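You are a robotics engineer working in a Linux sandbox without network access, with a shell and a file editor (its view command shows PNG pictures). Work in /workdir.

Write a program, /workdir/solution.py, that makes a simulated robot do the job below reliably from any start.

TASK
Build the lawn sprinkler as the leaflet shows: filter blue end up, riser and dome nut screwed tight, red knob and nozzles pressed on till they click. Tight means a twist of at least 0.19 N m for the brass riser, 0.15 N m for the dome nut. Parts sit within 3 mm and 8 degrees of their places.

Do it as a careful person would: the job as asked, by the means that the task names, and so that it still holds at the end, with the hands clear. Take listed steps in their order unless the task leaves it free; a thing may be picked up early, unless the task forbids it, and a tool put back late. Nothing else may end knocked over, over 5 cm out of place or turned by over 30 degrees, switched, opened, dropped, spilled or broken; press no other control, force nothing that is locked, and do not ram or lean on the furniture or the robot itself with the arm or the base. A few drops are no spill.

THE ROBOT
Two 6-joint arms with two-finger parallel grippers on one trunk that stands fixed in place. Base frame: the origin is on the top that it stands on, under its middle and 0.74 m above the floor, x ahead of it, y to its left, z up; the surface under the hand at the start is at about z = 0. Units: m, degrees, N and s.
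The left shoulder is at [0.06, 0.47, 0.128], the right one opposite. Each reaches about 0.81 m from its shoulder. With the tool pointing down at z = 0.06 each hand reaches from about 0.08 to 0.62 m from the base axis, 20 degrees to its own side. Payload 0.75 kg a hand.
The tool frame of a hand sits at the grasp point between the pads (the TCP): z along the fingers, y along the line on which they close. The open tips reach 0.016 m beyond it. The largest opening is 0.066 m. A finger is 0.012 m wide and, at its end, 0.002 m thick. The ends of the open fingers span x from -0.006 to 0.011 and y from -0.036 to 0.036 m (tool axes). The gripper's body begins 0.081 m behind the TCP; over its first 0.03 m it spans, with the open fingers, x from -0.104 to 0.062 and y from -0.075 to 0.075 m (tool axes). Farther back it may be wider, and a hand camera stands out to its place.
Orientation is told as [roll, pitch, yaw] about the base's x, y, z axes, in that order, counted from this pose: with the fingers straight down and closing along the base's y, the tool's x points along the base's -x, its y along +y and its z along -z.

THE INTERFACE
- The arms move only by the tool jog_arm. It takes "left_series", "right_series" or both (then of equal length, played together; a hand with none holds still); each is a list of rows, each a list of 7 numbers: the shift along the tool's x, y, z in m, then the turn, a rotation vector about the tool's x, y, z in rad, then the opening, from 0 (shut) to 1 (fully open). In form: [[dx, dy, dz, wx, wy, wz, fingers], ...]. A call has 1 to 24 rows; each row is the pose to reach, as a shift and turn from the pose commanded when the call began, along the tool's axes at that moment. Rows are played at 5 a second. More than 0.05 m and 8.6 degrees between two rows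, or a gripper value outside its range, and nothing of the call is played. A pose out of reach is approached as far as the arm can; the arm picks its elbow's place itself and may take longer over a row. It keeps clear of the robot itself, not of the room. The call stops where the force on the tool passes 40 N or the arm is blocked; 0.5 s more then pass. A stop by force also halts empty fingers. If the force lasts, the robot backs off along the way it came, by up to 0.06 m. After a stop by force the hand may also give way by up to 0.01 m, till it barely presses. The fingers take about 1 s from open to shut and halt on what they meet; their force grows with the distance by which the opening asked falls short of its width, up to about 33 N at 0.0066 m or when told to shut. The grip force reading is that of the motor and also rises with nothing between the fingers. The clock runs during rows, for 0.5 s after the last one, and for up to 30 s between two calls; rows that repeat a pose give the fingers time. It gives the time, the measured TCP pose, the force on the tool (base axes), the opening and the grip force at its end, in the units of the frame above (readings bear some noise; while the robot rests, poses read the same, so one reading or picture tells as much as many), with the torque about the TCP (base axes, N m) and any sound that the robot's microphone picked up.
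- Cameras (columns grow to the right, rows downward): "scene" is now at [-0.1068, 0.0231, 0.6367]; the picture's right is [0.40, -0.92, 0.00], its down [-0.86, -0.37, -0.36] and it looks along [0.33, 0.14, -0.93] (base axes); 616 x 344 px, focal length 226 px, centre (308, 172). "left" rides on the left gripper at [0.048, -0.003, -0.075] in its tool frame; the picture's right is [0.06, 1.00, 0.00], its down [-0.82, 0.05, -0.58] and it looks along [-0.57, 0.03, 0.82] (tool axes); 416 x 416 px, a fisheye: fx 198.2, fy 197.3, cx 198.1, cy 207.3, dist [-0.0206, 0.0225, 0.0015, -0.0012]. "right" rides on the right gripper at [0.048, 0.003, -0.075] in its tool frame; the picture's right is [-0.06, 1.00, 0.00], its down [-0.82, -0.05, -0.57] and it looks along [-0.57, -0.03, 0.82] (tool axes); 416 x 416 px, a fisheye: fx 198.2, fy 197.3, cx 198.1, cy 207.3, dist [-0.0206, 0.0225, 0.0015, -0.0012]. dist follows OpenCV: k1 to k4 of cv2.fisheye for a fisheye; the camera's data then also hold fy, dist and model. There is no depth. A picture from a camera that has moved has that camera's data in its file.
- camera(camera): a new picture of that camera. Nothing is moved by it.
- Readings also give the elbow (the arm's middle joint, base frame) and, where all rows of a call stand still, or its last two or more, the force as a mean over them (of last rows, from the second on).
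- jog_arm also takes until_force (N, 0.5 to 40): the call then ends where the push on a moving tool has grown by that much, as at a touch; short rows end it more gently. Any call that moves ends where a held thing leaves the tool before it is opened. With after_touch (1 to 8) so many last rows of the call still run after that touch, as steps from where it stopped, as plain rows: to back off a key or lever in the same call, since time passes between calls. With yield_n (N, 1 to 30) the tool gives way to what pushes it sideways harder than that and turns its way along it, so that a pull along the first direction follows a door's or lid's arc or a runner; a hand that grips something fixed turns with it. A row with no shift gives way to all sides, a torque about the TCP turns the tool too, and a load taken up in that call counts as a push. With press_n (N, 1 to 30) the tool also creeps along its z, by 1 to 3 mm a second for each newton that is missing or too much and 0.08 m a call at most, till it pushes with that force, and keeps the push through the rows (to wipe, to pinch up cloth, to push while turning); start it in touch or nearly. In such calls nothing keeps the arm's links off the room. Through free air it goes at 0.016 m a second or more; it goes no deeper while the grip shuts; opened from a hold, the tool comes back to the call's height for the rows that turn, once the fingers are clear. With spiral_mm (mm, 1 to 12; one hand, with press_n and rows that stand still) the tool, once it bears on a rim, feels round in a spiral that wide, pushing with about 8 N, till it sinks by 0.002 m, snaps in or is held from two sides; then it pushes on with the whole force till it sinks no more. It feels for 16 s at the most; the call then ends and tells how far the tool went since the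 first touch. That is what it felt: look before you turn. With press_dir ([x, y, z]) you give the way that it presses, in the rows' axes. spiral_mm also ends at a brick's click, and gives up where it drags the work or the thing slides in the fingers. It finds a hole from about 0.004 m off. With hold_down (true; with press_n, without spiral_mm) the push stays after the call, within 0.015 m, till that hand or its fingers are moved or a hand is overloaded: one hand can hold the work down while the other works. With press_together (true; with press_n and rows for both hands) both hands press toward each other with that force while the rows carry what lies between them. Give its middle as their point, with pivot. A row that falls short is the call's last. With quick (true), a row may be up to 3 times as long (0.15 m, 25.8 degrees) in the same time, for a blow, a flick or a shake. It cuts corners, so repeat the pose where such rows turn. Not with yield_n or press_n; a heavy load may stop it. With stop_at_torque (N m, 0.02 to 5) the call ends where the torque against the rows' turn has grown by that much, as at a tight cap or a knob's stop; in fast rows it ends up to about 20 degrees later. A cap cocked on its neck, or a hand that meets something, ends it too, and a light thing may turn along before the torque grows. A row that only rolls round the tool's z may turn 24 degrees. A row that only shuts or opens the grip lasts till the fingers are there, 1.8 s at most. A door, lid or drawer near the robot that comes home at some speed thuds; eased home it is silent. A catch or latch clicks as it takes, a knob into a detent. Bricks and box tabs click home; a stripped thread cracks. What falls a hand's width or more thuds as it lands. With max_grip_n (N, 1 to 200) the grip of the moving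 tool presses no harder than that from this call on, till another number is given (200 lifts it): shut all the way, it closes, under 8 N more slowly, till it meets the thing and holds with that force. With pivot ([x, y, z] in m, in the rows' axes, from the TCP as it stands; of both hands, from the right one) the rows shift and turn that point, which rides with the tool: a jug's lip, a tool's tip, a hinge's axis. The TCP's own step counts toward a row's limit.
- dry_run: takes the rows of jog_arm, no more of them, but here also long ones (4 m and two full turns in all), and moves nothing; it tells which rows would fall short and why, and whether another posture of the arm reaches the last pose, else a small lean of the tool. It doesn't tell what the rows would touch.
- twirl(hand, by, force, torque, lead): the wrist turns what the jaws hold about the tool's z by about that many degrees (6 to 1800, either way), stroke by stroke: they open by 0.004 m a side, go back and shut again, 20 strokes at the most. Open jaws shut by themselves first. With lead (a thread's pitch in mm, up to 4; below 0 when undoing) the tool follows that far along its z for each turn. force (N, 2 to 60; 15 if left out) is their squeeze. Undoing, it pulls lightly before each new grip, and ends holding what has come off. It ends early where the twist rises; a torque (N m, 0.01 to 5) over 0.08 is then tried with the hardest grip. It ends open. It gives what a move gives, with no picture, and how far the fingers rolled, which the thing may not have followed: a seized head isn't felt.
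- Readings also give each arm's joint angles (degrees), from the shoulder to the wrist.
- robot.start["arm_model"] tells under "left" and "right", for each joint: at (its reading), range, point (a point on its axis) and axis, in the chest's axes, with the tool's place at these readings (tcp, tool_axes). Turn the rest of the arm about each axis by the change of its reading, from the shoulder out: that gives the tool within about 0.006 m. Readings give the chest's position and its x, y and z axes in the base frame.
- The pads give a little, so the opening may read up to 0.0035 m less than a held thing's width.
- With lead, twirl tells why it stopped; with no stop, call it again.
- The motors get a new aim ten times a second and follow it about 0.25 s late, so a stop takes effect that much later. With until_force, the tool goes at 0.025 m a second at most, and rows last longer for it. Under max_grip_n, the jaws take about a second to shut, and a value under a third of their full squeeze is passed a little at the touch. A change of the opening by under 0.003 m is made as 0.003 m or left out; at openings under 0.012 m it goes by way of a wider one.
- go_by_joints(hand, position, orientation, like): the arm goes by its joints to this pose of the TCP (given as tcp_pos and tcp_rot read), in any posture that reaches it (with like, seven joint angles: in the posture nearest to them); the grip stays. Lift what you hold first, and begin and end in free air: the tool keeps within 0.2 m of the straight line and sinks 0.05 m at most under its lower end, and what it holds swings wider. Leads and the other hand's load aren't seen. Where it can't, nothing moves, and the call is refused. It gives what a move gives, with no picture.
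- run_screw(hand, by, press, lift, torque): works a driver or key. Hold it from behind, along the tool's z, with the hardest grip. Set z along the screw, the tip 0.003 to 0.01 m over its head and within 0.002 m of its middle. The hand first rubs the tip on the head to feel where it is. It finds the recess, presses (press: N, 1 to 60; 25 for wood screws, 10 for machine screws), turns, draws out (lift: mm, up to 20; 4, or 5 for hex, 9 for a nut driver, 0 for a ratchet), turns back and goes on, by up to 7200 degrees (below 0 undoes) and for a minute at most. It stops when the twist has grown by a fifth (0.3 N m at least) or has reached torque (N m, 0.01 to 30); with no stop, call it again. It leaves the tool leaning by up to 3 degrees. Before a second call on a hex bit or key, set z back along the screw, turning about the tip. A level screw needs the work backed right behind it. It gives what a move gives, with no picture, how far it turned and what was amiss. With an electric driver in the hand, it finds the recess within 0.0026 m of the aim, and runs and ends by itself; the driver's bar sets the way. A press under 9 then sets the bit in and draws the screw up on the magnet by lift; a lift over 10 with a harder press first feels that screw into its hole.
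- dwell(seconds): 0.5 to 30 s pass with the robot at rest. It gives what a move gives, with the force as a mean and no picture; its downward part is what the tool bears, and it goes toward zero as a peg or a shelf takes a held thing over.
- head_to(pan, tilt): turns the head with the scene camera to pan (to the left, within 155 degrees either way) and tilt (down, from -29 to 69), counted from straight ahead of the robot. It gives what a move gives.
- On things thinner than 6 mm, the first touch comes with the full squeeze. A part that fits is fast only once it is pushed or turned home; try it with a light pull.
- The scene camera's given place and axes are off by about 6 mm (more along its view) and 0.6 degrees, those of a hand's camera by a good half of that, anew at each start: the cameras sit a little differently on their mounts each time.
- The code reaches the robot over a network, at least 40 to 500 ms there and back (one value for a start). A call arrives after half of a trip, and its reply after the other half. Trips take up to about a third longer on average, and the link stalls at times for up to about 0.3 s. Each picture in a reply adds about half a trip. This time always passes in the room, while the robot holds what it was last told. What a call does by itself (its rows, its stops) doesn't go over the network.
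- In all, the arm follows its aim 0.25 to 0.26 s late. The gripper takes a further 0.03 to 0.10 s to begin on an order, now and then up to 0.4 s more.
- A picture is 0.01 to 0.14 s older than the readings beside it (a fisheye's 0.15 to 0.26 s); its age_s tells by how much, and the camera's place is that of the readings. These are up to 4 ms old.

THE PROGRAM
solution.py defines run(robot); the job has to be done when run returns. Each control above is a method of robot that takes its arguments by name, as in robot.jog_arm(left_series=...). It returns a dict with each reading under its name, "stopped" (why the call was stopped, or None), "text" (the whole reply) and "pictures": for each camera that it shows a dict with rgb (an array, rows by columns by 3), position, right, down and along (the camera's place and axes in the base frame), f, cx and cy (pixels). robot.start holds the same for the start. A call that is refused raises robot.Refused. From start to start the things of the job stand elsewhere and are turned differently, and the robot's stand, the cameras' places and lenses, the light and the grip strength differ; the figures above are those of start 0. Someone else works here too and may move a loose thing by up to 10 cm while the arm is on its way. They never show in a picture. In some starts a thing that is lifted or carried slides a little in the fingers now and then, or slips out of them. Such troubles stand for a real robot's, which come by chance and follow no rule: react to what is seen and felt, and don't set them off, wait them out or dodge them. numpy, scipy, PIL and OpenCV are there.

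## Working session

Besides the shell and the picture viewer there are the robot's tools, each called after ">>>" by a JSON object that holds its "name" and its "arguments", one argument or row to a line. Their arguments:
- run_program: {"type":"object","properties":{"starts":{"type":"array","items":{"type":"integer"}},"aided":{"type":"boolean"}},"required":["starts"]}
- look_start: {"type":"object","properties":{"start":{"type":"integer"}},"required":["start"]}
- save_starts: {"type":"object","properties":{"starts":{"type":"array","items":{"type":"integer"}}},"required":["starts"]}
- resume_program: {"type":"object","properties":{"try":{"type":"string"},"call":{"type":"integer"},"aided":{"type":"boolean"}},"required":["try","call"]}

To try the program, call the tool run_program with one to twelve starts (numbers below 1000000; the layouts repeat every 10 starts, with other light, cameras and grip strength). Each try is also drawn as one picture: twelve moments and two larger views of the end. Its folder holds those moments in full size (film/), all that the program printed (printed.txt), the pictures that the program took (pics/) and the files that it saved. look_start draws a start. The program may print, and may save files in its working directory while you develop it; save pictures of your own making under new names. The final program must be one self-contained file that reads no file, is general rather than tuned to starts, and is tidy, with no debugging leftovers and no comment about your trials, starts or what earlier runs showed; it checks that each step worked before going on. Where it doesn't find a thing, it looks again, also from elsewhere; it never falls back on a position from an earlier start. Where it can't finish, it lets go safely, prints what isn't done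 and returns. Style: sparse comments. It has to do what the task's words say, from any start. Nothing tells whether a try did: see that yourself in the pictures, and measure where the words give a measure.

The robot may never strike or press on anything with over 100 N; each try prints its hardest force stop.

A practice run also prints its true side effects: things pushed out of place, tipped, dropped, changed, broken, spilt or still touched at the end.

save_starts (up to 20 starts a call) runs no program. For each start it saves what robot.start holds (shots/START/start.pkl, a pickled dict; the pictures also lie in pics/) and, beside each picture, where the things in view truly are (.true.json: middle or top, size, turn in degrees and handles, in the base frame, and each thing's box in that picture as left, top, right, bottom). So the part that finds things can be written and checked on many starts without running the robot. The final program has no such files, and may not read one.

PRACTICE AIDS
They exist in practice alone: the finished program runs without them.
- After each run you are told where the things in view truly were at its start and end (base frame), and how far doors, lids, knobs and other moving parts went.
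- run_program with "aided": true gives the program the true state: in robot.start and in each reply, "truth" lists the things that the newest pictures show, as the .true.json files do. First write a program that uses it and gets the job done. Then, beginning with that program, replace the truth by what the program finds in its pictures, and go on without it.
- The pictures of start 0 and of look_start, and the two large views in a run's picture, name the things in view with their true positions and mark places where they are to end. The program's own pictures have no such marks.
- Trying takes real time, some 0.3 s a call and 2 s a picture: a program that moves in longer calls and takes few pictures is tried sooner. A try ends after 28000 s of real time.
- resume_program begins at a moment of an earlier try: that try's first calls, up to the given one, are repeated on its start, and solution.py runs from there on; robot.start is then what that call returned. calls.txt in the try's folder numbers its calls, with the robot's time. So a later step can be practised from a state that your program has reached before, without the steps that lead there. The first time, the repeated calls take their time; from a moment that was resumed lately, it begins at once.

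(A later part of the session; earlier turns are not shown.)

View /tmp/a.png

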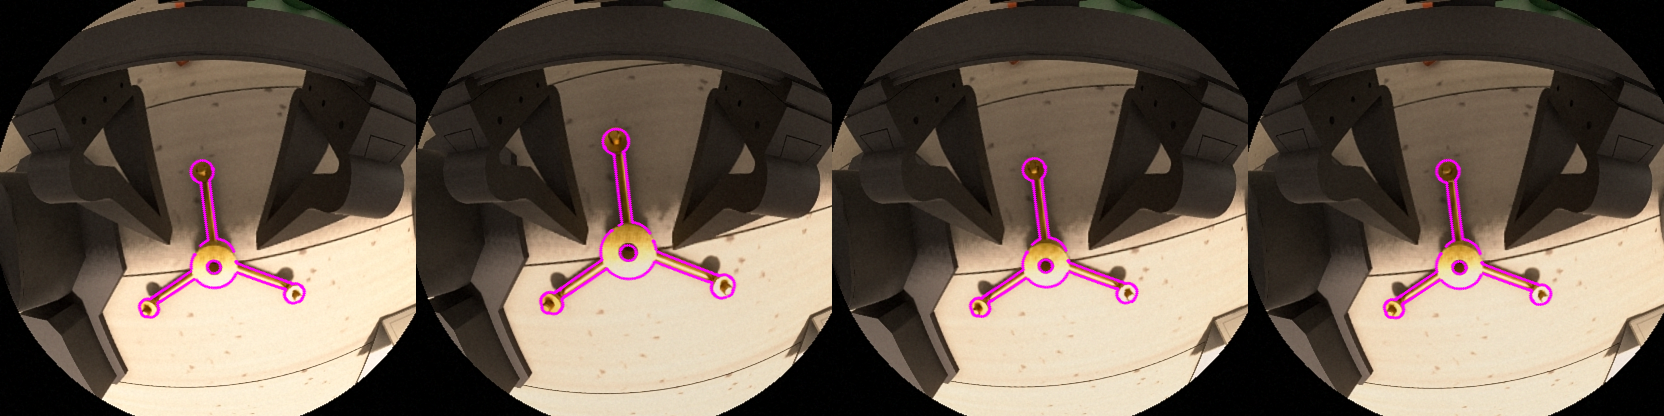

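```bash
cd /workdir/dev; ls; wc -l core.py kin.py parts.py sight.py arm.py room.py gauge.py scout.py hands.py job.py main.py; cat mk.sh final.sh sum.sh dbg.sh
```

```text
arm.py
arm0.py
bak10
bak12
base0.py
carry.py
core.py
corpus.py
dbg.sh
e.py
e1.py
e10.py
e11.py
e12.py
e13.py
e14.py
e15.py
e2.py
e3.py
e4.py
e5.py
e6.py
e7.py
e8.py
e9.py
ed.py
final.sh
final_v2.txt
final_v3.txt
gauge.py
hands.py
hands_old.py
head.py
ih2.py
inh.py
inhand.pkl
inhlib.py
inhset.py
job.py
job_old.py
jumps.py
kin.py
lagv.py
layouts.pkl
lint.py
log0.py
main.py
mc.py
mc2.py
mc3.py
mc4.py
mc5.py
mk.sh
moved.py
moved2.py
n1.py
n2.py
n3.py
n4.py
n5.py
notes.py
notes2.py
nuts.pkl
nutset.py
nz.py
ov.py
parts.py
pics.py
plan.py
pv.py
q1.py
q2.py
q3.py
q4.py
q5.py
r1.py
r2.py
r3.py
regress.py
replay.py
resume.py
room.py
rt.py
scout.py
sight.py
slips.py
span.py
state.py
sum.sh
t1.py
t2.py
tools.py
tr.py
trace.py
why.py
   353 core.py
    88 kin.py
   220 parts.py
   162 sight.py
   225 arm.py
   202 room.py
   120 gauge.py
   186 scout.py
   326 hands.py
   407 job.py
    27 main.py
  2316 total
#!/bin/bash
cd /workdir/dev; cat core.py kin.py parts.py sight.py arm.py room.py gauge.py scout.py hands.py job.py "$@" log0.py > ../solution.py; cd ..; python3 -c "import solution"; date
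#!/bin/bash
cd /workdir/dev
cat head.py core.py kin.py parts.py sight.py arm.py room.py gauge.py scout.py hands.py job.py main.py \
 | grep -v -E '^\s*(debug\(|show\(|snapshot\(|self\.link\.robot\.note\()' | sed 's/^def main(robot):/def run(robot):/' > ../solution.py
cd ..; python3 -c "import solution"; wc solution.py; date
#!/bin/bash
# usage: sum.sh run -> troubles and key numbers for each start
for d in /workdir/runs/$(printf %03d $1)_start*; do s=${d##*start}; echo "== $s: $(./dbg.sh $1 $s 5000 | grep -v 'is in place' | grep -oE '(the|no) [a-zA-Z_ :,()0-9-]+ ?\[[0-9]+\]$' | cut -c1-110 | tr '\n' ';' | cut -c1-${2:-900})"; done
#!/bin/bash
# usage: dbg.sh run start [width]
sed -E 's/\([0-9, .-]+\) ?//g; s/ +/ /g; s/; / /g' /workdir/runs/$(printf %03d $1)_start$2/debug.txt | cut -c1-${3:-1200}
```

```bash
cd /workdir/dev; cat scout.py
```

```text
# ---------------------------------------------------------------- knowing where things are

TABLE_MIDDLE = np.array([0.25, 0, 0])


class Scout:
    def __init__(self, link, room):
        self.link, self.room, self.leaflet_score = link, room, 0.25

    def panorama(self, pans=(80, -80, 0)):
        views = []
        for pan in pans:
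            self.link.call('head_to', pan=pan, tilt=66)
            views.append(self.link.picture('scene'))
        return views

    def overview(self, arm):
        """Pictures of the table from high up."""
        views = []
        for waist, wrist, roll in ((-20, 95, 0), (25, 80, 0), (70, 80, 0), (70, 100, 100)):
            self.room.go(arm, np.array([waist, -5, 75, 0, wrist, roll], float))
            views.append(arm.look())
        return views

    def peer(self, point, before=None, steepness=0.85):
        """A close, slanting picture of a point, from another side than the picture `before`."""
        for lean, far in ((0.7, 0.21), (1.2, 0.33)):
            for arm in sorted(self.room.arms, key=lambda a: np.linalg.norm(a.chain.shoulder - point)):
                self.room.hand_over(arm)
                Q = self.room.viewpoints(arm, point, (0.17, far), lean, 0.07)
                if len(Q):
                    eyes = (arm.chain.fk(Q) @ arm.mount)[:, :3, 3]
                    sight, slant = point + np.linspace(0.3, 1, 8)[:, None, None] * (eyes - point), unit(eyes - point)
                    merit = (20 * np.minimum(self.room.distance(sight).min(0), 0.02)
                             - 2 * np.abs(slant[:, 2] - steepness) - np.abs(Q - arm.q).max(1) / 600)
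                    if before:
                        merit += np.minimum(np.linalg.norm(slant - unit(before.pose[:3, 3] - point), axis=1), 0.7)
                    arm.opening = 0.0 if arm.load else 1.0
                    self.room.go(arm, Q[merit.argmax()])
                    return arm.look()
        raise Trouble('no view of the place')

    def singling_out(self, things, view):
        """The picture with the other things marked: they may hide these or look like them."""
        view = copy(view)
        view.free, view.clutter = view.free.copy(), list(view.clutter)
        for other in self.room.things:
            if other not in things:
                view.clutter.append((other.kind.solids, inv(view.pose) @ other.pose))
                if other.kind is FOOT or other.kind.colours[0] == things[0].kind.colours[0]:
                    view.hide(other.kind.solids, other.pose, GREEN if things[0].handled else None)
        return view

    def spot(self, thing, views, centre, radius):
        """The thing as close pictures show it near a point, or None."""
        views, best, chosen = [self.singling_out([thing], view) for view in views], 0, None
        ground = self.room.ground if thing.handled else None
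        kind = thing.kind.fallen if thing.handled else thing.kind
        guesses = scan(views, kind, centre, radius, count=2, ground=ground)[:4]
        guesses += [(score, double) for score, pose in guesses for double in kind.doubles(pose)]
        if kind is FOOT:
            guesses += [(score, frame(pose[:3, 3], thing.pose[:3, :3])) for score, pose in guesses]
        for score, pose in guesses:
            under, slope = apply(pose, kind.middle) * [1, 1, 0], self.room.slope(thing, pose)
            if ground:
                pose = frame(under + ground(under) * Z, slope) @ shifted(pose, -under)
            found = fit(views, kind.solids, pose, (5, 5, 0.5, *kind.play(pose), 15), slope, kind.middle)
            self.link.robot.note(tag='spot', kind=kind.name, score=score, quality=found.quality, count=found.count, pose=found.pose)
            merit = score * found.quality ** 2
            if score > kind.faint and found.quality > 0.5 and found.count > 12 and merit > best:
                best, chosen = merit, Thing(kind.proper if pose[2, 2] > 0.9 else kind, found.pose)
        return chosen

    def refresh(self, thing, view):
        """Measures a thing that should be where it was. Tells whether it is."""
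        kind, view = thing.kind, self.singling_out([thing], view)
        for reaches in ((4, 3, 2, 2), (12, 8, 5, 3, 2, 2)):
            found = fit([view], kind.solids, thing.pose, (6, 6, 0.5, *kind.play(thing.pose), 12),
                        self.room.slope(thing, thing.pose), kind.middle, reaches)
            shown = showing(view, kind.solids, found.pose, kind.colours[0])
            self.link.robot.note(tag='refresh', kind=kind.name, shown=shown, quality=found.quality, count=found.count, pose=found.pose, was=thing.pose)
            if found.quality > 0.7 - 0.025 * len(reaches) and shown > 0.35:
                self.room.move(thing, found.pose)
                return True
        return False

    def leads(self, thing, views):
        views = [self.singling_out([thing], view) for view in views]
        found = [f for view in views for f in scan([view], thing.kind, TABLE_MIDDLE, 0.68, self.reachable)]
        return [apply(pose, thing.kind.middle) for _, pose in sorted(found, key=lambda f: -f[0])]

    def reachable(self, points):
        reach = np.min([np.linalg.norm((points - arm.chain.shoulder)[:, :2], axis=1) for arm in self.room.arms], 0)
        return (reach > 0.11) & (reach < 0.74) & (points[:, 0] > -0.2)

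    def search(self, thing, leads, tries):
        """Looks closely at one lead after another."""
        seen = []
        for point in leads:
            if len(seen) < tries and all(np.linalg.norm(point - p) > 0.06 for p in seen):
                seen.append(point)
                with suppress(Trouble):
                    view = self.peer(point)
                    found = self.spot(thing, [view], point, 0.04) or self.spot(thing, [view], point, 0.14)
                    found = found and self.spot(thing, [view, self.peer(found.middle, view)], found.middle, 0.04)
                    if found:
                        thing.kind = found.kind
                        self.room.move(thing, found.pose)
                        return True
        return False

    def locate(self, thing):
        """Finds a thing: where it was last, then wherever wider pictures suggest, then all over the table."""
        if thing.base:
            self.search(thing.base, [thing.base.middle], 1)
        near = None if thing.pose is None else thing.middle * [1, 1, 0] + 0.012 * Z
        if near is not None and self.search(thing, [near], 1):
            return
        for arm in self.room.arms:
            self.room.park(arm)
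        views = self.panorama()
        if self.search(thing, self.leads(thing, views), 3):
            return
        for arm in self.room.arms:
            views = self.overview(arm)
            self.room.park(arm)
            if self.search(thing, self.leads(thing, views), 3):
                return
        grid = np.array([(x, y, 0.01) for x in np.arange(0, 0.7, 0.16) for y in np.arange(-0.48, 0.5, 0.16)])
        grid, near = grid[self.reachable(grid)], TABLE_MIDDLE if near is None else near
        if not self.search(thing, sorted(grid, key=lambda p: np.linalg.norm(p - near)), 30):
            raise Trouble(f'the {thing.kind.name} was not found')

    def note_leaflet(self, views, foot):
        for view in views:
            view = copy(view)
            view.free = view.free.copy()
            view.hide(FOOT.solids, foot.pose)
            score, pose = find_leaflet(view)
            if score > self.leaflet_score:
                self.leaflet_score, self.room.leaflet = score, pose

    def survey(self):
        """Finds the foot and the leaflet, calibrates both arms and finds all the parts."""
        room = self.room
        for arm in room.arms:
            arm.sync()
        views = [self.link.picture('scene')] + self.panorama((60, -60))
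        foot = Thing(FOOT, self.rough_foot(views))
        room.things = [foot]
        self.note_leaflet(views, foot)
        for arm in room.arms:
            room.go(arm, np.array([arm.q[0], -10, 68, 0, 105, arm.q[5]]))
            room.park(arm)
        views = self.panorama()
        foot.pose = self.rough_foot(views)
        self.note_leaflet(views, foot)
        feet = []
        for arm in room.arms:
            self.note_leaflet(self.overview(arm), foot)
            room.park(arm)
        for arm in room.arms:
            gauge = Gauge(arm, foot)
            feet.append(gauge.run(room))
            debug(arm.hand, gauge.x[:6], foot.pose[:2, 3] / MM, round(bearing(foot.pose[:3, 0]), 1))
            room.park(arm)
        foot.pose = reconcile(room.arms, feet)
        self.leaflet_score = min(self.leaflet_score, 0.3)
        for arm in room.arms:
            views += self.overview(arm)
            room.park(arm)
        self.note_leaflet(views[-8:], foot)
        for kind in (ROTOR, RISER, KNOB, NUT, NOZZLE, NOZZLE, NOZZLE, FILTER, BOARD):
            thing = Thing(kind, None)
            if not self.search(thing, self.leads(thing, views), 4):
                self.locate(thing)
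            room.things.append(thing)
        room.things += [Thing(BUSH, thing.pose @ frame(post * MM), thing) for post in POSTS]

    def rough_foot(self, views):
        found = [f for view in views for f in scan([view], FOOT, TABLE_MIDDLE, 0.5, count=2)]
        if not found:
            raise Trouble('the foot was not found')
        return max(found, key=lambda f: f[0])[1]
```

```bash
cd /workdir/dev; cat job.py main.py
```

```text
# ---------------------------------------------------------------- the job

# Heights are in mm in the frame of a part's base: of its `seat`, of the `mouth` that it has to find and of where it has
# surely `entered`. What lies within `span` of the mouth shows where that is.
# A screwed part draws itself down by `travel`, and is turned till the twist reads `torque`.
Step = namedtuple('Step', 'kind base seat mouth entered span finish travel torque', defaults=(0, 0))
STEPS = [Step(KNOB, FOOT, STEM + 36 * Z, 44, 40, 12, 'press'),
         Step(FILTER, FOOT, 22 * Z, 45.5, 38, 14, 'lay'),
         Step(RISER, FOOT, 34 * Z, 45.5, 42.5, 18, 'screw', 5.3, 0.36),
         Step(BUSH, RISER, 60 * Z, 113, 98, 25, 'lay'),
         Step(ROTOR, RISER, 68 * Z, 113, 98, 25, 'lay'),
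         Step(BUSH, ROTOR, 28 * Z, 45, 35, 30, 'lay'),
         Step(NUT, RISER, 105.5 * Z, 113, 117, 12, 'screw', 7, 0.29)] + [
    Step(NOZZLE, ROTOR, barb + 23.8 * Z, 31.6, None, 16, 'slip_on') for barb in BARBS]
FOOT_RIM = np.array([85 * heading(a) for a in range(0, 360, 15)] + box((100, 127), (-12, 12), (0,))) * MM
LEAD = 1.35 * MM
TRIALS = np.array([(0, 0, 0), (0, 0, 0), (0, 1, 0), (0, -1, 0), (1.2, 0, 0), (-1.2, 0, 0)]) * MM


class Job:
    def __init__(self, link, room, scout):
        self.link, self.room, self.scout = link, room, scout
        self.hands, self.foot = Handler(link, room, scout), room.things[0]
        self.dragged = np.zeros(3)

    def base(self, step):
        return next(t for t in self.room.things if t.kind is step.base)

    def built(self):
        return [t for t in self.room.things if t is self.foot or t.fitted]

    def seat(self, step):
        return frame(apply(self.base(step).pose, step.seat * MM))

    def approach(self, step, T):
        """Tool poses: at the seat, over it, and a little aside, where the camera sees past the held part."""
        over = shifted(T, (step.mouth - step.seat[2] + (20 if step.kind is RISER else 10)) * MM * Z)
        return T, over, shifted(over, 0.002 * Z - unit(T[..., :3, 0] * [1, 1, 0]) * (step.kind.final.width / 2 + 0.011))

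    def better_place(self):
        """A place near its first one where the foot should stand for the screwed parts to be within reach."""
        home = self.foot.pose[:3, 3] - self.dragged
        ways = np.array([self.dragged]
                        + [r * heading(a) for r in (0.015, 0.03, 0.04, 0.07, 0.1) for a in range(0, 360, 20)])
        places, far = home + ways, np.linalg.norm(ways, axis=1)
        rim = places[:, None] + apply(frame(R=self.foot.pose[:3, :3]), FOOT_RIM)
        cost = 10 * far + 10 * (far > 0.047)
        cost[1:] += np.where(self.room.distance(rim[1:], self.built()).min(1) > 0.008, 0.4, np.inf)
        near = places[:, None, None] + 0.005 * heading(np.arange(0, 360, 90)).T[:, None]
        for step, height in ((STEPS[2], 34), (STEPS[6], 138)):
            hold = step.kind.final
            poses = self.approach(step, frame(near + height * MM * Z) @ hold.tool(0.0, HEADINGS))
            prices = np.min([self.hands.price(arm, self.foot, hold, poses).min(2) for arm in self.room.arms], 0)
            cost += np.minimum(prices, 6).mean(1) + 20 * (np.isinf(prices).sum(1) > 2)
        return places[cost.argmin()] if cost.argmin() else None

    def assembly(self, view):
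        """The picture, and the solids of the foot and of what it carries, in the foot's frame."""
        things, solids = self.built(), []
        for thing in things:
            for solid in map(copy, thing.kind.solids):
                solid.T = inv(self.foot.pose) @ thing.pose @ solid.T
                solids.append(solid)
        return self.scout.singling_out(things, view), solids

    def sight_rotor(self, view):
        """Notes how far the rotor has spun."""
        rotor = self.base(STEPS[-1])
        things = [rotor] + [t for t in self.room.things if t.base is rotor and t.kind is NOZZLE and t.fitted]
        view = self.scout.singling_out(things, view)

        def merit(T):
            return sum(showing(view, t.kind.solids[t is rotor:], T @ t.pose, t.kind.colours[0]) for t in things)

        spins = [rotor.pose @ frame(R=turn(Z, a)) @ inv(rotor.pose) for a in sorted(range(-180, 180, 4), key=abs)]
        merits = np.array([merit(T) for T in spins])
        pose = spins[np.argmax(merits > merits.max() - 0.1)] @ rotor.pose
        found = fit([view], ROTOR.solids, pose, (1, 1, 0.7, 0.3, 0.3, 5))
        self.link.robot.note(tag='foot', kind='rotor', quality=found.quality, count=found.count, pose=found.pose, was=rotor.pose)
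        self.room.move(rotor, frame(rotor.pose[:3, 3], turn(Z, bearing(found.pose[:3, 0]))))

    def sight_seat(self, step, view):
        """Brings the sprinkler's pose up to date, and returns that of a seat as a close picture shows it."""
        found = fit([self.scout.singling_out([self.foot], view)], FOOT.solids, self.foot.pose,
                    (6, 6, 0.7, 0.3, 0.3, 10), reaches=(12, 8, 5, 3, 2))
        self.link.robot.note(tag='foot', quality=found.quality, count=found.count, pose=found.pose, was=self.foot.pose)
        if found.quality < 0.5:
            raise Trouble('the foot is not where it was')
        self.room.move(self.foot, place_of([*found.pose[:2, 3], bearing(found.pose[:3, 0])]))
        if self.base(STEPS[-1]).fitted:
            self.sight_rotor(view)
        view, solids = self.assembly(view)
        mouth = apply(inv(self.foot.pose) @ self.base(step).pose, np.r_[step.seat[:2], step.mouth] * MM)
        pose = fit([view], solids, self.foot.pose, (2, 2, 0.7, 0.5, 0.5, 2), reaches=(3, 2, 2)).pose
        found = fit([view], solids, pose, (1.5, 1.5, 0.5, 0.1, 0.1, 0.1), pivot=mouth, reaches=(4, 3, 2, 2),
                    span=step.span * MM)
        self.link.robot.note(tag='mark', quality=found.quality, count=found.count, pose=found.pose @ frame(mouth), was=self.foot.pose @ frame(mouth), kind=step.kind.name, whole=pose @ frame(mouth))
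        pose = found.pose if found.quality > 0.5 and found.count > 12 else pose
        return frame(apply(pose, mouth) - (step.mouth - step.seat[2]) * MM * Z)

    def fittings(self, step, thing):
        return self.hands.grips(thing, self.seat(step), step.kind.final, partial(self.approach, step), 4)

    def present(self, step, thing):
        """Holds a part beside its seat. Returns the arm and the tool's axes for fitting it."""
        fittings = self.fittings(step, thing)
        if not fittings:
            raise Trouble(f'no hand can fit the {step.kind.name}')
        grip = self.hands.fetch(thing, fittings)
        arm, axes = grip.arm, grip_axes(grip.azimuth, grip.pitch)
        self.room.go(arm, arm.chain.ik(self.approach(step, carrying(arm, self.seat(step), axes))[2]), 0.015)
        return arm, axes

    def lower(self, step, arm, axes, trial):
        """Sights the seat, brings the part down on it, off by `trial` outward and sideways, and returns that place."""
        view = arm.look()
        self.hands.measure_load(arm, view)
        if angle(axes @ arm.grasp[:3, 2], Z) > ASKEW:
            raise Trouble(f'the {step.kind.name} sits askew in the fingers')
        seat, tip = self.sight_seat(step, view), arm.grasp[:3, 3]
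        outward = self.base(step).pose[:3, :3] @ turn(Z, bearing(step.seat))
        seat = shifted(seat, outward @ (trial - 2.6 * MM * X * (step.kind is NOZZLE)))
        T = frame(seat[:3, 3] - axes @ tip, axes) if step.finish == 'screw' else carrying(arm, seat, axes)
        gate = shifted(self.approach(step, T)[1], -0.007 * Z)
        for _ in range(3):
            arm.glide(shifted(gate, 0.013 * Z), 0.008)
            arm.close_in(gate, tip, patience=0.008)
            if np.linalg.norm((arm.end - seat[:3, 3])[:2]) < 0.7 * MM:
                break
        debug('gate', ((arm.end - seat[:3, 3]) / MM).round(1)[:2])
        self.hands.check_grip(arm)
        left = arm.close_in(T, tip)
        debug('left', ((arm.end - seat[:3, 3]) / MM).round(1))
        if step.finish == 'screw' and left < 1.5 * MM:
            raise Trouble(f'the {step.kind.name} met no thread')
        return seat[:3, 3]

    def lay(self, step, arm, seat):
        """Feels for the hole if the part is caught on the rim. Like each step's `finish`, tells whether it went on."""
        def height():
            return (arm.end - seat)[2] / MM + step.seat[2]

        if height() > min(step.entered, step.mouth - 3):
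            arm.feel(8)
            debug('felt', ((arm.end - seat) / MM).round(1))
        arm.push(0)
        self.hands.check_grip(arm)
        return height() < step.entered

    def drive_home(self, arm, going):
        """Pushes harder and harder till the part clicks, as long as `going` holds for the force."""
        for force in (9, 13, 17, 21, 25, 30):
            if not self.link.clicks:
                arm.push(force)
                debug(force, round(arm.end[2] / MM, 1), self.link.clicks)
                if not going(force):
                    break
        arm.push(0)
        return self.link.clicks > 0

    def press(self, step, arm, seat):
        return self.lay(step, arm, seat) and self.drive_home(arm, lambda force: True)

    def slip_on(self, step, arm, seat):
        """Slides a nozzle outward over its barb till it catches, and presses it on.

        The rotor rocks and spins freely, so a barb that is met squarely is knocked aside."""
        def outward():
            return (arm.end - self.foot.pose[:3, 3]) * [1, 1, 0]

        def gone():
            return np.array([np.linalg.norm(outward()), -arm.end[2]]) / MM - start

        def going(force):
            out, down = gone()
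            return abs(out - trail[-1]) < 2.5 and (force - 7) / 5 < down < 12

        start = 0
        arm.push(5)
        start, trail = gone(), [0, 0]
        for _ in range(22):
            arm.nudge((unit(outward()) - np.clip(-0.6 * gone()[1], 0.1, 0.6) * Z) * MM)
            trail.append(gone()[0])
            debug(f'{gone()[0]:.1f},{gone()[1]:.1f}')
            if trail[-1] > 7.5:
                break
            if trail[-1] > 1.8 and trail[-1] - trail[-3] < 0.35:
                if self.drive_home(arm, going) or gone()[1] > 3:
                    break
                arm.push(5)
                trail += [0, 0]
        return self.link.clicks > 0

    def sweep(self, arm, spare=SPARE):
        """How far the hand is free to roll back and on."""
        rolls = np.arange(-330, 331, 5.0)
        Q = arm.q + rolls[:, None] * arm.chain.sense * np.eye(6)[5]
        barred = rolls[(np.abs(Q[:, 5]) > 158) | (self.room.clearance(arm, Q, arm.gap + spare, arm.load) < 0.002)]
        return min(0, barred[barred < 0].max(initial=-330) + 5), max(0, barred[barred > 0].min(initial=330) - 5)

    def screw(self, step, arm, seat):
        """Turning off the axis also raises the twist, so a part counts as tight only when a second grip finds it so."""
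        if not self.lay(step, arm, seat):
            return False
        hold, arm.load.base = step.kind.final, self.base(step)
        end, tight = np.r_[arm.end[:2], seat[2] + step.travel * MM], 0
        for stroke in range(24):
            force, start = 4 if stroke % 8 > 1 else 8, arm.read[5]
            arm.push(force)
            try:
                arm.roll(self.sweep(arm)[1], 8, stop_at_torque=0.12)
                tight = 0
            except Halt:
                tight += self.tighten(step, arm)
            if tight == 2:
                return True
            self.hands.check_grip(arm, 3 * MM)
            end[:2] = (end[:2] + arm.end[:2]) / 2
            end[2] = max(seat[2], end[2] - LEAD * abs(arm.read[5] - start) / 360)
            debug('r', int(abs(arm.read[5] - start)), round((arm.end - seat)[2] / MM, 1))
            self.regrip(arm, hold, end + hold.height * Z)
        raise Trouble(f'the {step.kind.name} does not get tight')

    def regrip(self, arm, hold, point):
        """Lets go of a screwed part, rolls back and pinches it again at a point of its axis."""
        wide = hold.width + 2 * SPARE - 0.004
        arm.push(0)
        arm.grip(wide)
        arm.roll(-60 * (-self.sweep(arm, 0.003)[0] // 60), 16, 2)
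        for attempt in range(3):
            if attempt:
                arm.grip(wide)
            arm.centre(point, hold.pinch, (1, 1, 1))
            arm.grip(0)
            if abs(apply(arm.pose, hold.pinch) - point)[2] < 3 * MM:
                break
        arm.grasp = inv(hold.tool(0.0, hold.azimuths[0]))
        self.hands.check_grip(arm, 3 * MM)

    def tighten(self, step, arm):
        """Turns on by a few degrees at a time, holding the foot down. Tells whether the part is tight.

        It is also once the fingers keep slipping at a twist well over the one asked for."""
        arm.push(15)
        twists = [0.0] * 8
        while len(twists) < 33 and self.sweep(arm)[1] >= 5:
            arm.roll(np.clip(12 * (step.torque - arm.torque), 1, 4), 4, 3)
            debug(f'{arm.read[5]:.0f}:{arm.torque:.2f}')
            twists.append(arm.torque)
            if arm.torque > step.torque or min(twists[-8:]) > 0.75 * step.torque:
                arm.push(0)
                return True
        return False

    def inspect(self, step, thing):
        """Looks from the side how far over its seat a part sits; infinite if it is not there."""
        view = self.scout.peer(apply(self.seat(step), step.kind.middle), steepness=0.6)
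        seat = frame(self.sight_seat(step, view)[:3, 3], turn(Z, bearing(thing.pose[:3, 0])))
        view, best, rise = self.scout.singling_out([thing], view), 0.25, np.inf
        for height in np.arange(0, step.mouth - step.seat[2] + 4, 4) * MM:
            found = fit([view], step.kind.solids, shifted(seat, height * Z), (0.7, 0.7, 3, 1, 1, 10),
                        reaches=(4, 3, 2, 2))
            merit = found.quality * showing(view, step.kind.solids, found.pose, step.kind.colours[0])
            self.link.robot.note(tag='mark', quality=found.quality, count=found.count, pose=found.pose, was=seat, kind='confirm ' + step.kind.name, shown=merit)
            if merit > best:
                best, rise = merit + 0.1, (found.pose - seat)[2, 3]
                thing.pose = frame(self.seat(step)[:3, 3] + rise * Z, turn(Z, bearing(found.pose[:3, 0])))
        thing.base = self.base(step) if rise < np.inf else None
        debug('rise', round(rise / MM, 1), round(best - 0.1, 2))
        return rise

    def put_on(self, step, thing):
        """Works a part home, and returns the arm that still holds it."""
        finish = getattr(self, step.finish)
        if thing.part_of(self.foot):
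            grip = self.hands.easiest(thing, step.kind.final, route=partial(self.approach, step))
            self.hands.take(thing, grip)
            self.link.clicks = 0
            if finish(step, grip.arm, np.r_[thing.pose[:2, 3], self.seat(step)[2, 3]]):
                return grip.arm
            thing.base = None
        else:
            arm, axes = self.present(step, thing)
            for trial in TRIALS:
                self.link.clicks = 0
                if finish(step, arm, self.lower(step, arm, axes, trial)):
                    thing.base = self.base(step)
                    return arm
                for T in self.approach(step, carrying(arm, self.seat(step), axes))[1:]:
                    arm.glide(T, 0.008)
        raise Trouble(f'the {step.kind.name} does not go on')

    def fit_part(self, step, thing):
        if step.kind is NOZZLE and not thing.base:
            self.spin_rotor(step, thing)
        arm = self.put_on(step, thing)
        self.hands.withdraw(arm)
        show(arm, step.kind.name.split()[-1], 'foot')
        if step.finish in ('lay', 'screw') and self.inspect(step, thing) > 3.5 * MM:
            raise Trouble(f'the {step.kind.name} is not home')
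        thing.pose, thing.fitted = frame(self.seat(step)[:3, 3], turn(Z, bearing(thing.pose[:3, 0]))), True

    def recover(self, thing, step):
        """Frees the hands and finds out afresh where the sprinkler and a part are."""
        for arm in self.room.arms:
            self.hands.withdraw(arm)
        self.scout.locate(self.foot)
        for arm in self.room.arms:
            if arm.load:
                self.hands.put_away(arm)
        for other in self.room.things[1:]:
            if other in self.hands.tried and other is not thing and not other.fitted:
                self.scout.locate(other)
        near = step and np.linalg.norm(thing.middle[:2] - self.seat(step)[:2, 3]) < 0.025
        if thing is not self.foot and not (near and self.inspect(step, thing) < np.inf):
            self.scout.locate(thing)

    def persist(self, action, thing, step=None, attempts=4):
        """Tries an action till it works, and tells whether it did."""
        for attempt in range(attempts):
            self.hands.doubt = 0.4 * max(0, attempt - 1)
            try:
                if attempt:
                    self.recover(thing, step)
                self.hands.tried.clear()
                action()
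                return True
            except (Trouble, ValueError) as trouble:
                print(trouble)
        return False

    def place_foot(self):
        for _ in range(3):
            place = self.better_place()
            if place is None:
                return
            debug('drag', (place - self.foot.pose[:3, 3])[:2] / MM, self.dragged[:2] / MM)
            grip = self.hands.easiest(self.foot, FOOT.final)
            self.hands.take(self.foot, grip)
            start = self.foot.pose[:3, 3]
            try:
                grip.arm.glide(shifted(grip.arm.pose, place - start), 0.005)
                grip.arm.centre(place, grip.arm.grasp[:3, 3])
                grip.arm.push(0)
            finally:
                self.hands.withdraw(grip.arm)
                self.scout.locate(self.foot)
                self.dragged = self.dragged + self.foot.pose[:3, 3] - start

    def bring_out(self, thing):
        """Moves a part that would be hemmed in or out of reach by the time that its turn comes."""
        self.hands.draw_near(thing)
        with self.room.as_if_built():
            hemmed = self.hands.effort(thing)
        if hemmed < self.hands.effort(thing) + 1.5:
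            return
        grip = self.hands.easiest(thing)
        self.hands.pick(thing, grip)
        with self.room.as_if_built():
            self.hands.put_away(grip.arm)

    def spin_rotor(self, step, nozzle):
        """Turns the rotor by its hub as long as a barb is hard to get at."""
        rotor, spins = self.base(step), np.arange(-180, 180, 30)
        for _ in range(4):
            pose, costs = rotor.pose, 4.0 * (spins != 0) + np.abs(spins) / 90
            for k, spin in enumerate(spins):
                self.room.move(rotor, pose @ frame(R=turn(Z, -spin)))
                costs[k] += min([grip.cost for grip in self.fittings(step, nozzle).values()] + [99])
            self.room.move(rotor, pose)
            debug('spin', np.round(costs).astype(int))
            if not spins[costs.argmin()]:
                return
            grip = self.hands.easiest(rotor, HUB)
            self.hands.take(rotor, grip)
            spin = np.clip(spins[costs.argmin()], *self.sweep(grip.arm))
            grip.arm.roll(spin, 5, 3)
            self.room.move(rotor, rotor.pose @ frame(R=turn(Z, -spin)))
            self.hands.withdraw(grip.arm)
            self.sight_seat(step, grip.arm.look())

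    def prepare(self):
        self.persist(self.place_foot, self.foot)
        for thing in self.room.things:
            if thing.kind in (NUT, NOZZLE):
                self.persist(partial(self.bring_out, thing), thing)

    def do(self, step):
        if step.base is FOOT:
            self.persist(self.place_foot, self.foot)
        loose = [t for t in self.room.things if t.kind.proper is step.kind and not t.fitted]
        thing = min(loose, key=self.hands.effort)
        self.persist(partial(self.fit_part, step, thing), thing, step, 8)
        print(f'the {step.kind.name} is in place' if thing.fitted else f'the {step.kind.name} could not be fitted')
        return thing.fitted

    def leave(self):
        """Sets down what is still held and takes the hands away."""
        for arm in self.room.arms:
            with suppress(Trouble):
                self.hands.withdraw(arm)
                if arm.load:
                    self.hands.put_away(arm)
            with suppress(Trouble):
                self.room.park(arm)


def surveyed(scout):
    for _ in range(3):
        try:
            scout.survey()
            return True
        except (Trouble, ValueError) as trouble:
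            print(trouble)
    return False


def main(robot):
    link = Link(robot)
    room = Room([Arm(link, hand) for hand in ('left', 'right')])
    scout, left = Scout(link, room), list(STEPS)
    if surveyed(scout):
        snapshot(robot, room, 'surveyed')
        job = Job(link, room, scout)
        try:
            job.prepare()
            while left and job.do(left[0]):
                snapshot(robot, room, f'step{len(STEPS) - len(left)}')
                left.pop(0)
        finally:
            job.leave()
    print('not fitted: ' + ', '.join(step.kind.name for step in left) if left else 'the sprinkler is built')
```

```bash
cd /workdir/dev; cat hands.py
```

```text
# ---------------------------------------------------------------- picking up and setting down

BACK, LIFT, SPARE = frame(-0.045 * Z), 0.035 * Z, 0.015
HEADINGS = np.arange(0, 360, 30.0)
ASKEW = 14  # degrees that the hand can make up for
STOPOVER = 2.5  # what setting a thing down on the way costs, in the units of `strain`
Grip = namedtuple('Grip', 'cost arm hold pitch azimuth')


def strain(arm, poses, spare):
    """How awkward it is for an arm to go through tool poses; infinite where a joint has not `spare` degrees left."""
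    Q = arm.chain.ik(np.stack(poses))
    free, lean = leeway(Q).min(0), np.degrees(np.arccos(np.clip(-poses[0][..., 2, 2], -1, 1)))
    cost = 5 / (np.maximum(free, 0) + 2) + 3 * (free < 2.5) + (lean / 45) ** 2 + (Q[0, ..., 3] / 100) ** 2
    return np.where((free > spare) & (lean < 68) & (np.abs(Q - Q[0]).max((0, -1)) < 35), cost, np.inf)


def visit(T):
    return T, T @ BACK, shifted(T, LIFT)


def drawn_back(arm, T):
    """A tool pose drawn back along the fingers; by less than usual where the arm's reach ends."""
    poses = T @ frame(np.linspace(BACK[:3, 3], -0.02 * Z, 4))
    return poses[np.argmax(leeway(arm.chain.ik(poses)) > 0)]


def carrying(arm, pose, axes):
    """The tool pose, turned nearly like `axes`, that puts the held thing's axis where `pose` has it."""
    axis, point = axes @ arm.grasp[:3, 2], arm.held.hold.height * Z
    R = turn(np.cross(axis, pose[:3, 2]), min(angle(axis, pose[:3, 2]), ASKEW)) @ axes
    return frame(apply(pose, point) - R @ apply(arm.grasp, point), R)


class Handler:
    def __init__(self, link, room, scout):
        self.link, self.room, self.scout, self.doubt, self.tried = link, room, scout, 0.0, []
        known = [t.middle[:2] for t in room.things] + [arm.chain.shoulder[:2] for arm in room.arms]
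        self.table = ConvexHull(known).equations

    def price(self, arm, thing, hold, poses):
        """Strain and crowding for each of many ways, given as the tool poses that they go through.

        After failures, `doubt` varies the choice and allows the joints nearer to their limits."""
        cost = strain(arm, poses, 0.3 if self.doubt else 2.5)
        ok = np.isfinite(cost)
        if ok.any():
            room = np.min([self.room.clearance(arm, arm.chain.ik(T[ok]), hold.width + SPARE, thing)
                           for T in poses[:2]], 0)
            tightness = 0.004 / np.clip(room, 0.003, 0.015) + np.maximum(3 - room / MM, 0)
            cost[ok] += np.where(room > -0.003, tightness, np.inf)
        return cost + hold.risk + self.doubt * self.room.random.uniform(size=cost.shape)

    def grips(self, thing, pose, hold, route=visit, weight=1):
        """The best grip on a thing at `pose` for each arm and pitch."""
        pitch, azimuth = np.meshgrid(hold.pitches, hold.azimuths, indexing='ij')
        found = {}
        for arm in self.room.arms:
            costs = self.price(arm, thing, hold, route(pose @ hold.tool(pitch, azimuth)))
            for p, row in zip(hold.pitches, costs):
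                if np.isfinite(row.min()):
                    found[arm, p] = Grip(weight * row.min(), arm, hold, p, hold.azimuths[row.argmin()])
        return found

    def all_grips(self, thing, holds=None, shift=np.zeros(3), route=visit):
        return [grip for hold in holds or thing.kind.holds
                for grip in self.grips(thing, shifted(thing.pose, shift), hold, route).values()]

    def effort(self, thing, shift=np.zeros(3)):
        return min([grip.cost for grip in self.all_grips(thing, shift=shift)] + [np.inf])

    def easiest(self, thing, *holds, route=visit):
        grips = self.all_grips(thing, holds) or self.all_grips(thing, holds, route=route)
        if not grips:
            raise Trouble(f'no grip on the {thing.kind.name} was found')
        return min(grips, key=lambda grip: grip.cost)

    def free_spots(self, thing):
        line = np.arange(-0.6, 0.7, 0.035)
        spots = np.stack(np.meshgrid(line, line, [0.0]), -1).reshape(-1, 3)
        spots = spots[(spots[:, :2] @ self.table[:, :2].T + self.table[:, 2]).max(1) < -0.02]
        return spots[self.room.distance(spots, [thing]) > 0.025]

    def crowding(self, thing, poses, *ignored):
        """What it costs to leave a thing in each of many poses."""
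        bulk = thing.kind.bulk
        P = (poses[..., None, :3, :3] @ bulk[:, :3, None])[..., 0] + poses[..., None, :3, 3]
        room = (self.room.distance(P * [1, 1, 0], [thing, *ignored]) - bulk[:, 3]).min(-1)
        cramp = sum(np.maximum(0.28 - np.linalg.norm(poses[..., :2, 3] - arm.chain.shoulder[:2], axis=-1), 0)
                    for arm in self.room.arms)
        return np.where(room > 0.012, 0.02 / np.clip(room, 0.012, 0.04) - 0.5 + 15 * cramp, np.inf)

    def stopovers(self, thing, fittings):
        """Poses on the table; for each arm and pitch, the whole cost of getting the thing fitted by way of each."""
        kind = thing.kind
        places = frame(self.free_spots(thing)[:, None], about('z', HEADINGS))
        poses = np.stack([places @ rest for rest in kind.stops[:1 if thing.upright else None]])
        stop = self.crowding(thing, poses) + STOPOVER

        def taking(costs):
            return np.concatenate([np.repeat(costs[:1].min(-1, keepdims=True), len(HEADINGS), -1), costs[1:]])

        onward = np.full(poses.shape[:3], np.inf)
        for grip in sorted(fittings.values(), key=lambda grip: grip.cost)[:5]:
            T = places @ kind.final.tool(grip.pitch, kind.final.azimuths[0])
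            cost = self.price(grip.arm, thing, kind.final, visit(T[None]))
            onward[:1] = np.minimum(onward[:1], taking(cost) + grip.cost)
        costs = {(hold, arm, pitch): self.price(arm, thing, hold, visit(poses @ hold.level(pitch)))
                 for hold in kind.holds for arm in self.room.arms for pitch in hold.pitches}
        for _ in range(2):
            for cost in costs.values():
                onward = np.minimum(onward, taking(cost) + (cost + stop + onward).min(initial=np.inf))
        return poses.reshape(-1, 4, 4), {key: (cost + stop + onward).ravel() for key, cost in costs.items()}

    def choose(self, thing, fittings):
        """The next grip on a thing; with a pose and tool axes if it is to be set down first."""
        picks = self.grips(thing, thing.pose, thing.kind.final) if thing.upright else {}
        ways = [(picks[k].cost + fittings[k].cost, picks[k], None, None) for k in picks.keys() & fittings.keys()]
        if min([way[0] for way in ways] + [np.inf]) > min(grip.cost for grip in fittings.values()) + STOPOVER + 1.5:
            poses, costs = self.stopovers(thing, fittings)
            far = np.linalg.norm(poses[:, :3, 3] - thing.middle, axis=1)
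            for grip in self.all_grips(thing):
                cost = grip.cost + costs[grip.hold, grip.arm, grip.pitch] + far
                if np.isfinite(cost).any():
                    pose = poses[cost.argmin()]
                    ways.append((cost.min(), grip, pose, (pose @ grip.hold.level(grip.pitch))[:3, :3]))
        if not ways:
            raise Trouble(f'no grip on the {thing.kind.name} was found')
        return min(ways, key=lambda way: way[0])[1:]

    def fetch(self, thing, fittings):
        """Gets a thing into a hand in one of the grips in which it can be fitted, and returns that grip."""
        for _ in range(5):
            self.draw_near(thing)
            grip, pose, axes = self.choose(thing, fittings)
            self.pick(thing, grip)
            if pose is None:
                return fittings[grip.arm, grip.pitch]
            self.set_down(grip.arm, pose, axes)
            if thing.kind is not thing.kind.proper:
                self.scout.locate(thing)
        raise Trouble(f'the {thing.kind.name} was not brought within reach')

    def rakings(self, thing, rotor):
        """Ways to sweep a thing into reach with a spoke of the rotor: the grip, and the tool's first and last pose."""
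        hold, posts = ROTOR.holds[0], thing.posts()
        pitch, azimuth = np.meshgrid(hold.pitches, hold.azimuths, indexing='ij')
        tools = hold.tool(pitch, azimuth)
        picks = {arm: self.price(arm, rotor, hold, visit(rotor.pose @ tools)) for arm in self.room.arms}
        for way, length in product(np.arange(0, 360, 7.5), (0.05, 0.07, 0.09, 0.11)):
            stroke = length * heading(way)
            after = (self.effort(thing, stroke) + self.crowding(thing, shifted(thing.pose, stroke)[None])[0]
                     + 10 * length)
            behind = (((thing.middle - posts[:, :3]) @ heading(way)) + posts[:, 2]).max() + 0.0035
            if after == np.inf:
                continue
            for side, spoke, reach in product((80, -80, 95, -95), (0, 120, 240), (0.05, 0.061)):
                hub = thing.middle * [1, 1, 0] - reach * heading(way + side) - behind * heading(way) + 0.002 * Z
                ends = frame([hub - 0.008 * heading(way), hub + stroke], turn(Z, way + side + spoke))
                first, last = ends[:, None, None] @ tools
                poses = first, last, shifted(first, LIFT), shifted(last, LIFT)
                risk = after + 100 * reach + abs(side) / 10 + self.crowding(rotor, ends, thing).sum()
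                for arm, pick in picks.items() if risk < np.inf else ():
                    cost = pick + self.price(arm, rotor, hold, poses) + risk
                    k = np.unravel_index(cost.argmin(), cost.shape)
                    if cost[k] < np.inf:
                        yield Grip(cost[k], arm, hold, pitch[k], azimuth[k]), first[k], last[k]

    def rake(self, thing, rotor):
        """Sweeps a thing in; if need be, the rotor is first passed to the nearer arm."""
        ways = list(self.rakings(thing, rotor))
        arm = min(self.room.arms, key=lambda arm: np.linalg.norm(arm.chain.shoulder - thing.middle))
        if not ways and (arm, 0) not in self.grips(rotor, rotor.pose, ROTOR.final):
            grip, pose, axes = self.choose(rotor, {(arm, 0): Grip(0, arm, ROTOR.final, 0, 0)})
            self.pick(rotor, grip)
            self.set_down(grip.arm, pose, axes)
            ways = list(self.rakings(thing, rotor))
        for grip, first, last in sorted(ways, key=lambda way: way[0].cost)[:1]:
            debug('rake', (last - first)[:2, 3] / MM)
            arm, thing.handled = grip.arm, True
            self.pick(rotor, grip)
            self.room.go(arm, arm.chain.ik(shifted(first, LIFT)))
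            arm.glide(shifted(first, 0.009 * Z), 0.008)
            arm.close_in(first, grip.hold.pinch)
            arm.glide(last, 0.003)
            thing.pose = shifted(thing.pose, (last - first)[:3, 3])
            arm.glide(shifted(last, LIFT), 0.008)
            self.put_away(arm)
            self.scout.locate(thing)

    def tow(self, rotor):
        """Drags the rotor by a barb to where its hub can be gripped."""
        grip = self.easiest(rotor, *map(BarbHold, BARBS))
        strokes = np.vstack([length * heading(HEADINGS).T for length in (0.04, 0.07)])
        ends = shifted(rotor.pose, strokes)
        cost = (self.price(grip.arm, rotor, grip.hold, visit(ends @ grip.hold.tool(grip.pitch, grip.azimuth)))
                + self.crowding(rotor, ends) + [self.effort(rotor, stroke) for stroke in strokes])
        if cost.min() == np.inf:
            raise Trouble('there is no place for the rotor')
        debug('tow', strokes[cost.argmin()][:2] / MM)
        try:
            self.take(rotor, grip)
            grip.arm.glide(shifted(grip.arm.pose, strokes[cost.argmin()]), 0.003)
        finally:
            if grip.arm.load:
                self.let_go(grip.arm)
        self.withdraw(grip.arm)
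        self.scout.locate(rotor)

    def draw_near(self, thing):
        """Gets a thing that no hand can grip into reach, as long as the rotor is still loose."""
        rotor = next(t for t in self.room.things if t.kind is ROTOR)
        if thing.base or rotor.base or self.effort(thing) < np.inf:
            return
        if self.effort(rotor) == np.inf:
            self.tow(rotor)
        if thing is not rotor:
            self.rake(thing, rotor)

    def take(self, thing, grip):
        """Shuts a hand on a thing."""
        arm, hold, tool = grip.arm, grip.hold, grip.hold.tool(grip.pitch, grip.azimuth)
        debug('take', thing.kind.name, arm.hand[0], int(grip.pitch), round(grip.cost, 1))
        self.tried.append(thing)
        self.room.hand_over(arm)
        arm.opening = (hold.width + SPARE) / JAW
        self.room.go(arm, arm.chain.ik(drawn_back(arm, thing.pose @ tool)))
        planned = thing.pose @ tool
        if not self.scout.refresh(thing, arm.look()):
            raise Trouble(f'the {thing.kind.name} is not where it was')
        T = thing.pose @ tool
        if np.linalg.norm(difference(T, planned) / np.repeat([0.006, 0.15], 3)) > 1:
            if self.price(arm, thing, hold, visit(T[None]))[0] == np.inf:
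                raise Trouble(f'the {thing.kind.name} has moved')
            arm.glide(drawn_back(arm, T))
        arm.glide(T @ frame(-0.018 * Z))
        self.link.robot.note(tag='pregrasp', kind=thing.kind.name, pose=thing.pose)
        if not self.scout.refresh(thing, arm.look()):
            arm.glide(drawn_back(arm, T))
            raise Trouble(f'the {thing.kind.name} is not where it was')
        T = thing.pose @ tool
        arm.glide(T @ frame(-0.005 * Z))
        left = arm.close_in(T, hold.pinch, T[:3, 2], 4.5 * MM)
        if left > 2.5 * MM:
            arm.glide(drawn_back(arm, T))
            raise Trouble(f'the fingers met something beside the {thing.kind.name}')
        if left > 0.4 * MM:
            arm.push(0)
        arm.grasp = shifted(inv(tool), (apply(inv(arm.pose) @ T, hold.pinch) - hold.pinch) * [1, 0, 1])
        arm.grip(0, max_grip_n=thing.kind.squeeze)
        arm.load, arm.held = thing, grip
        self.check_grip(arm)

    def check_grip(self, arm, corners=0.0):
        if not -7 * MM < arm.gap - arm.held.hold.width < 3 * MM + corners:
            raise Trouble(f'the {arm.load.kind.name} is not in the fingers')

    def pick(self, thing, grip):
        self.take(thing, grip)
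        thing.base, thing.handled = None, True
        grip.arm.glide(shifted(grip.arm.pose, LIFT), 0.008)
        self.check_grip(grip.arm)

    def measure_load(self, arm, view):
        """Finds how the held thing sits in the fingers. The farther it seems to have slid, the better it must fit."""
        self.check_grip(arm)
        thing, tool = arm.load, arm.pose
        view, pivot = self.scout.singling_out([thing], view), arm.held.hold.height * Z
        across, along, tilt = thing.kind.slip
        measure = partial(fit, [view], thing.kind.close_up, tool @ arm.grasp, axes=tool[:3, :3], pivot=pivot)
        found = measure((across, 0.4, along, 0.7, tilt, 3), reaches=(9, 6, 3, 2, 2))
        near = measure((1, 0.4, 0.8, 0.7, 1.5, 3), reaches=(4, 3, 2, 2))
        self.link.robot.note(tag='inhand', kind=thing.kind.name, was=arm.grasp, wide=inv(tool) @ found.pose, near=inv(tool) @ near.pose, quality=(found.quality, near.quality), count=found.count, tool=tool)
        if max(found.quality, near.quality) < 0.3:
            raise Trouble(f'the {thing.kind.name} is not seen in the fingers')
        slide = np.linalg.norm(apply(found.pose, pivot) - apply(near.pose, pivot))
        arm.grasp = inv(tool) @ (found if found.quality > near.quality + 0.05 + 0.018 * slide / MM else near).pose

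    def let_go(self, arm):
        thing, arm.load = arm.load, None
        if not thing.fitted:
            self.room.move(thing, arm.pose @ arm.grasp)
        arm.grip(max(arm.gap, arm.held.hold.width) + SPARE - 0.003)

    def withdraw(self, arm):
        """Gets a hand out of close quarters, letting go of what it should not carry off."""
        if arm.load and (arm.load.base or arm.load.kind is FOOT or arm.empty):
            self.let_go(arm)
        if arm.pose[2, 3] < 0.21:
            with suppress(Trouble):
                arm.glide(shifted(arm.pose, LIFT) if arm.load else drawn_back(arm, arm.pose), 0.008)

    def put_away(self, arm):
        """Sets down what a hand holds, somewhere near."""
        thing, grip = arm.load, arm.held
        thing.pose = arm.pose @ arm.grasp
        places = frame(self.free_spots(thing)[:, None], about('z', HEADINGS)).reshape(-1, 4, 4)
        poses = np.vstack([places @ rest for rest in thing.kind.stops])
        tools = poses @ grip.hold.level(grip.pitch)
        cost = (self.price(arm, thing, grip.hold, visit(tools)) + self.crowding(thing, poses)
                + 3 * np.linalg.norm(poses[:, :3, 3] - thing.middle, axis=1) - poses[:, 2, 2])
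        if cost.min() == np.inf:
            raise Trouble(f'there is no place for the {thing.kind.name}')
        self.set_down(arm, poses[cost.argmin()], tools[cost.argmin(), :3, :3])

    def set_down(self, arm, pose, axes):
        thing = arm.load
        debug('set', (pose[:2, 3] * 100).round(), 'up' * bool(pose[2, 2] > 0.9))
        self.room.go(arm, arm.chain.ik(shifted(carrying(arm, pose, axes), LIFT)))
        with suppress(Trouble):
            self.measure_load(arm, arm.look())
        if arm.empty:
            raise Trouble(f'the {thing.kind.name} has slipped out')
        T = carrying(arm, pose, axes)
        balls, radii = body(arm, arm.chain.ik(T), arm.gap, False)
        T = shifted(T, max(0, (radii - balls[0, :, 2]).max()) * Z)
        with suppress(Halt):
            arm.glide(shifted(T, 0.009 * Z))
        with suppress(Halt):
            arm.close_in(shifted(T, -2 * MM * Z), arm.held.hold.pinch, patience=3.5 * MM)
        self.let_go(arm)
        R = align(thing.pose[:3, 2], pose[:3, 2]) @ thing.pose[:3, :3] if thing.upright else pose[:3, :3]
        thing.pose = frame(pose[:3, 3] + (thing.pose[:3, 3] - pose[:3, 3]) * [1, 1, 0], R)
        arm.glide(drawn_back(arm, arm.pose), 0.008)
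```

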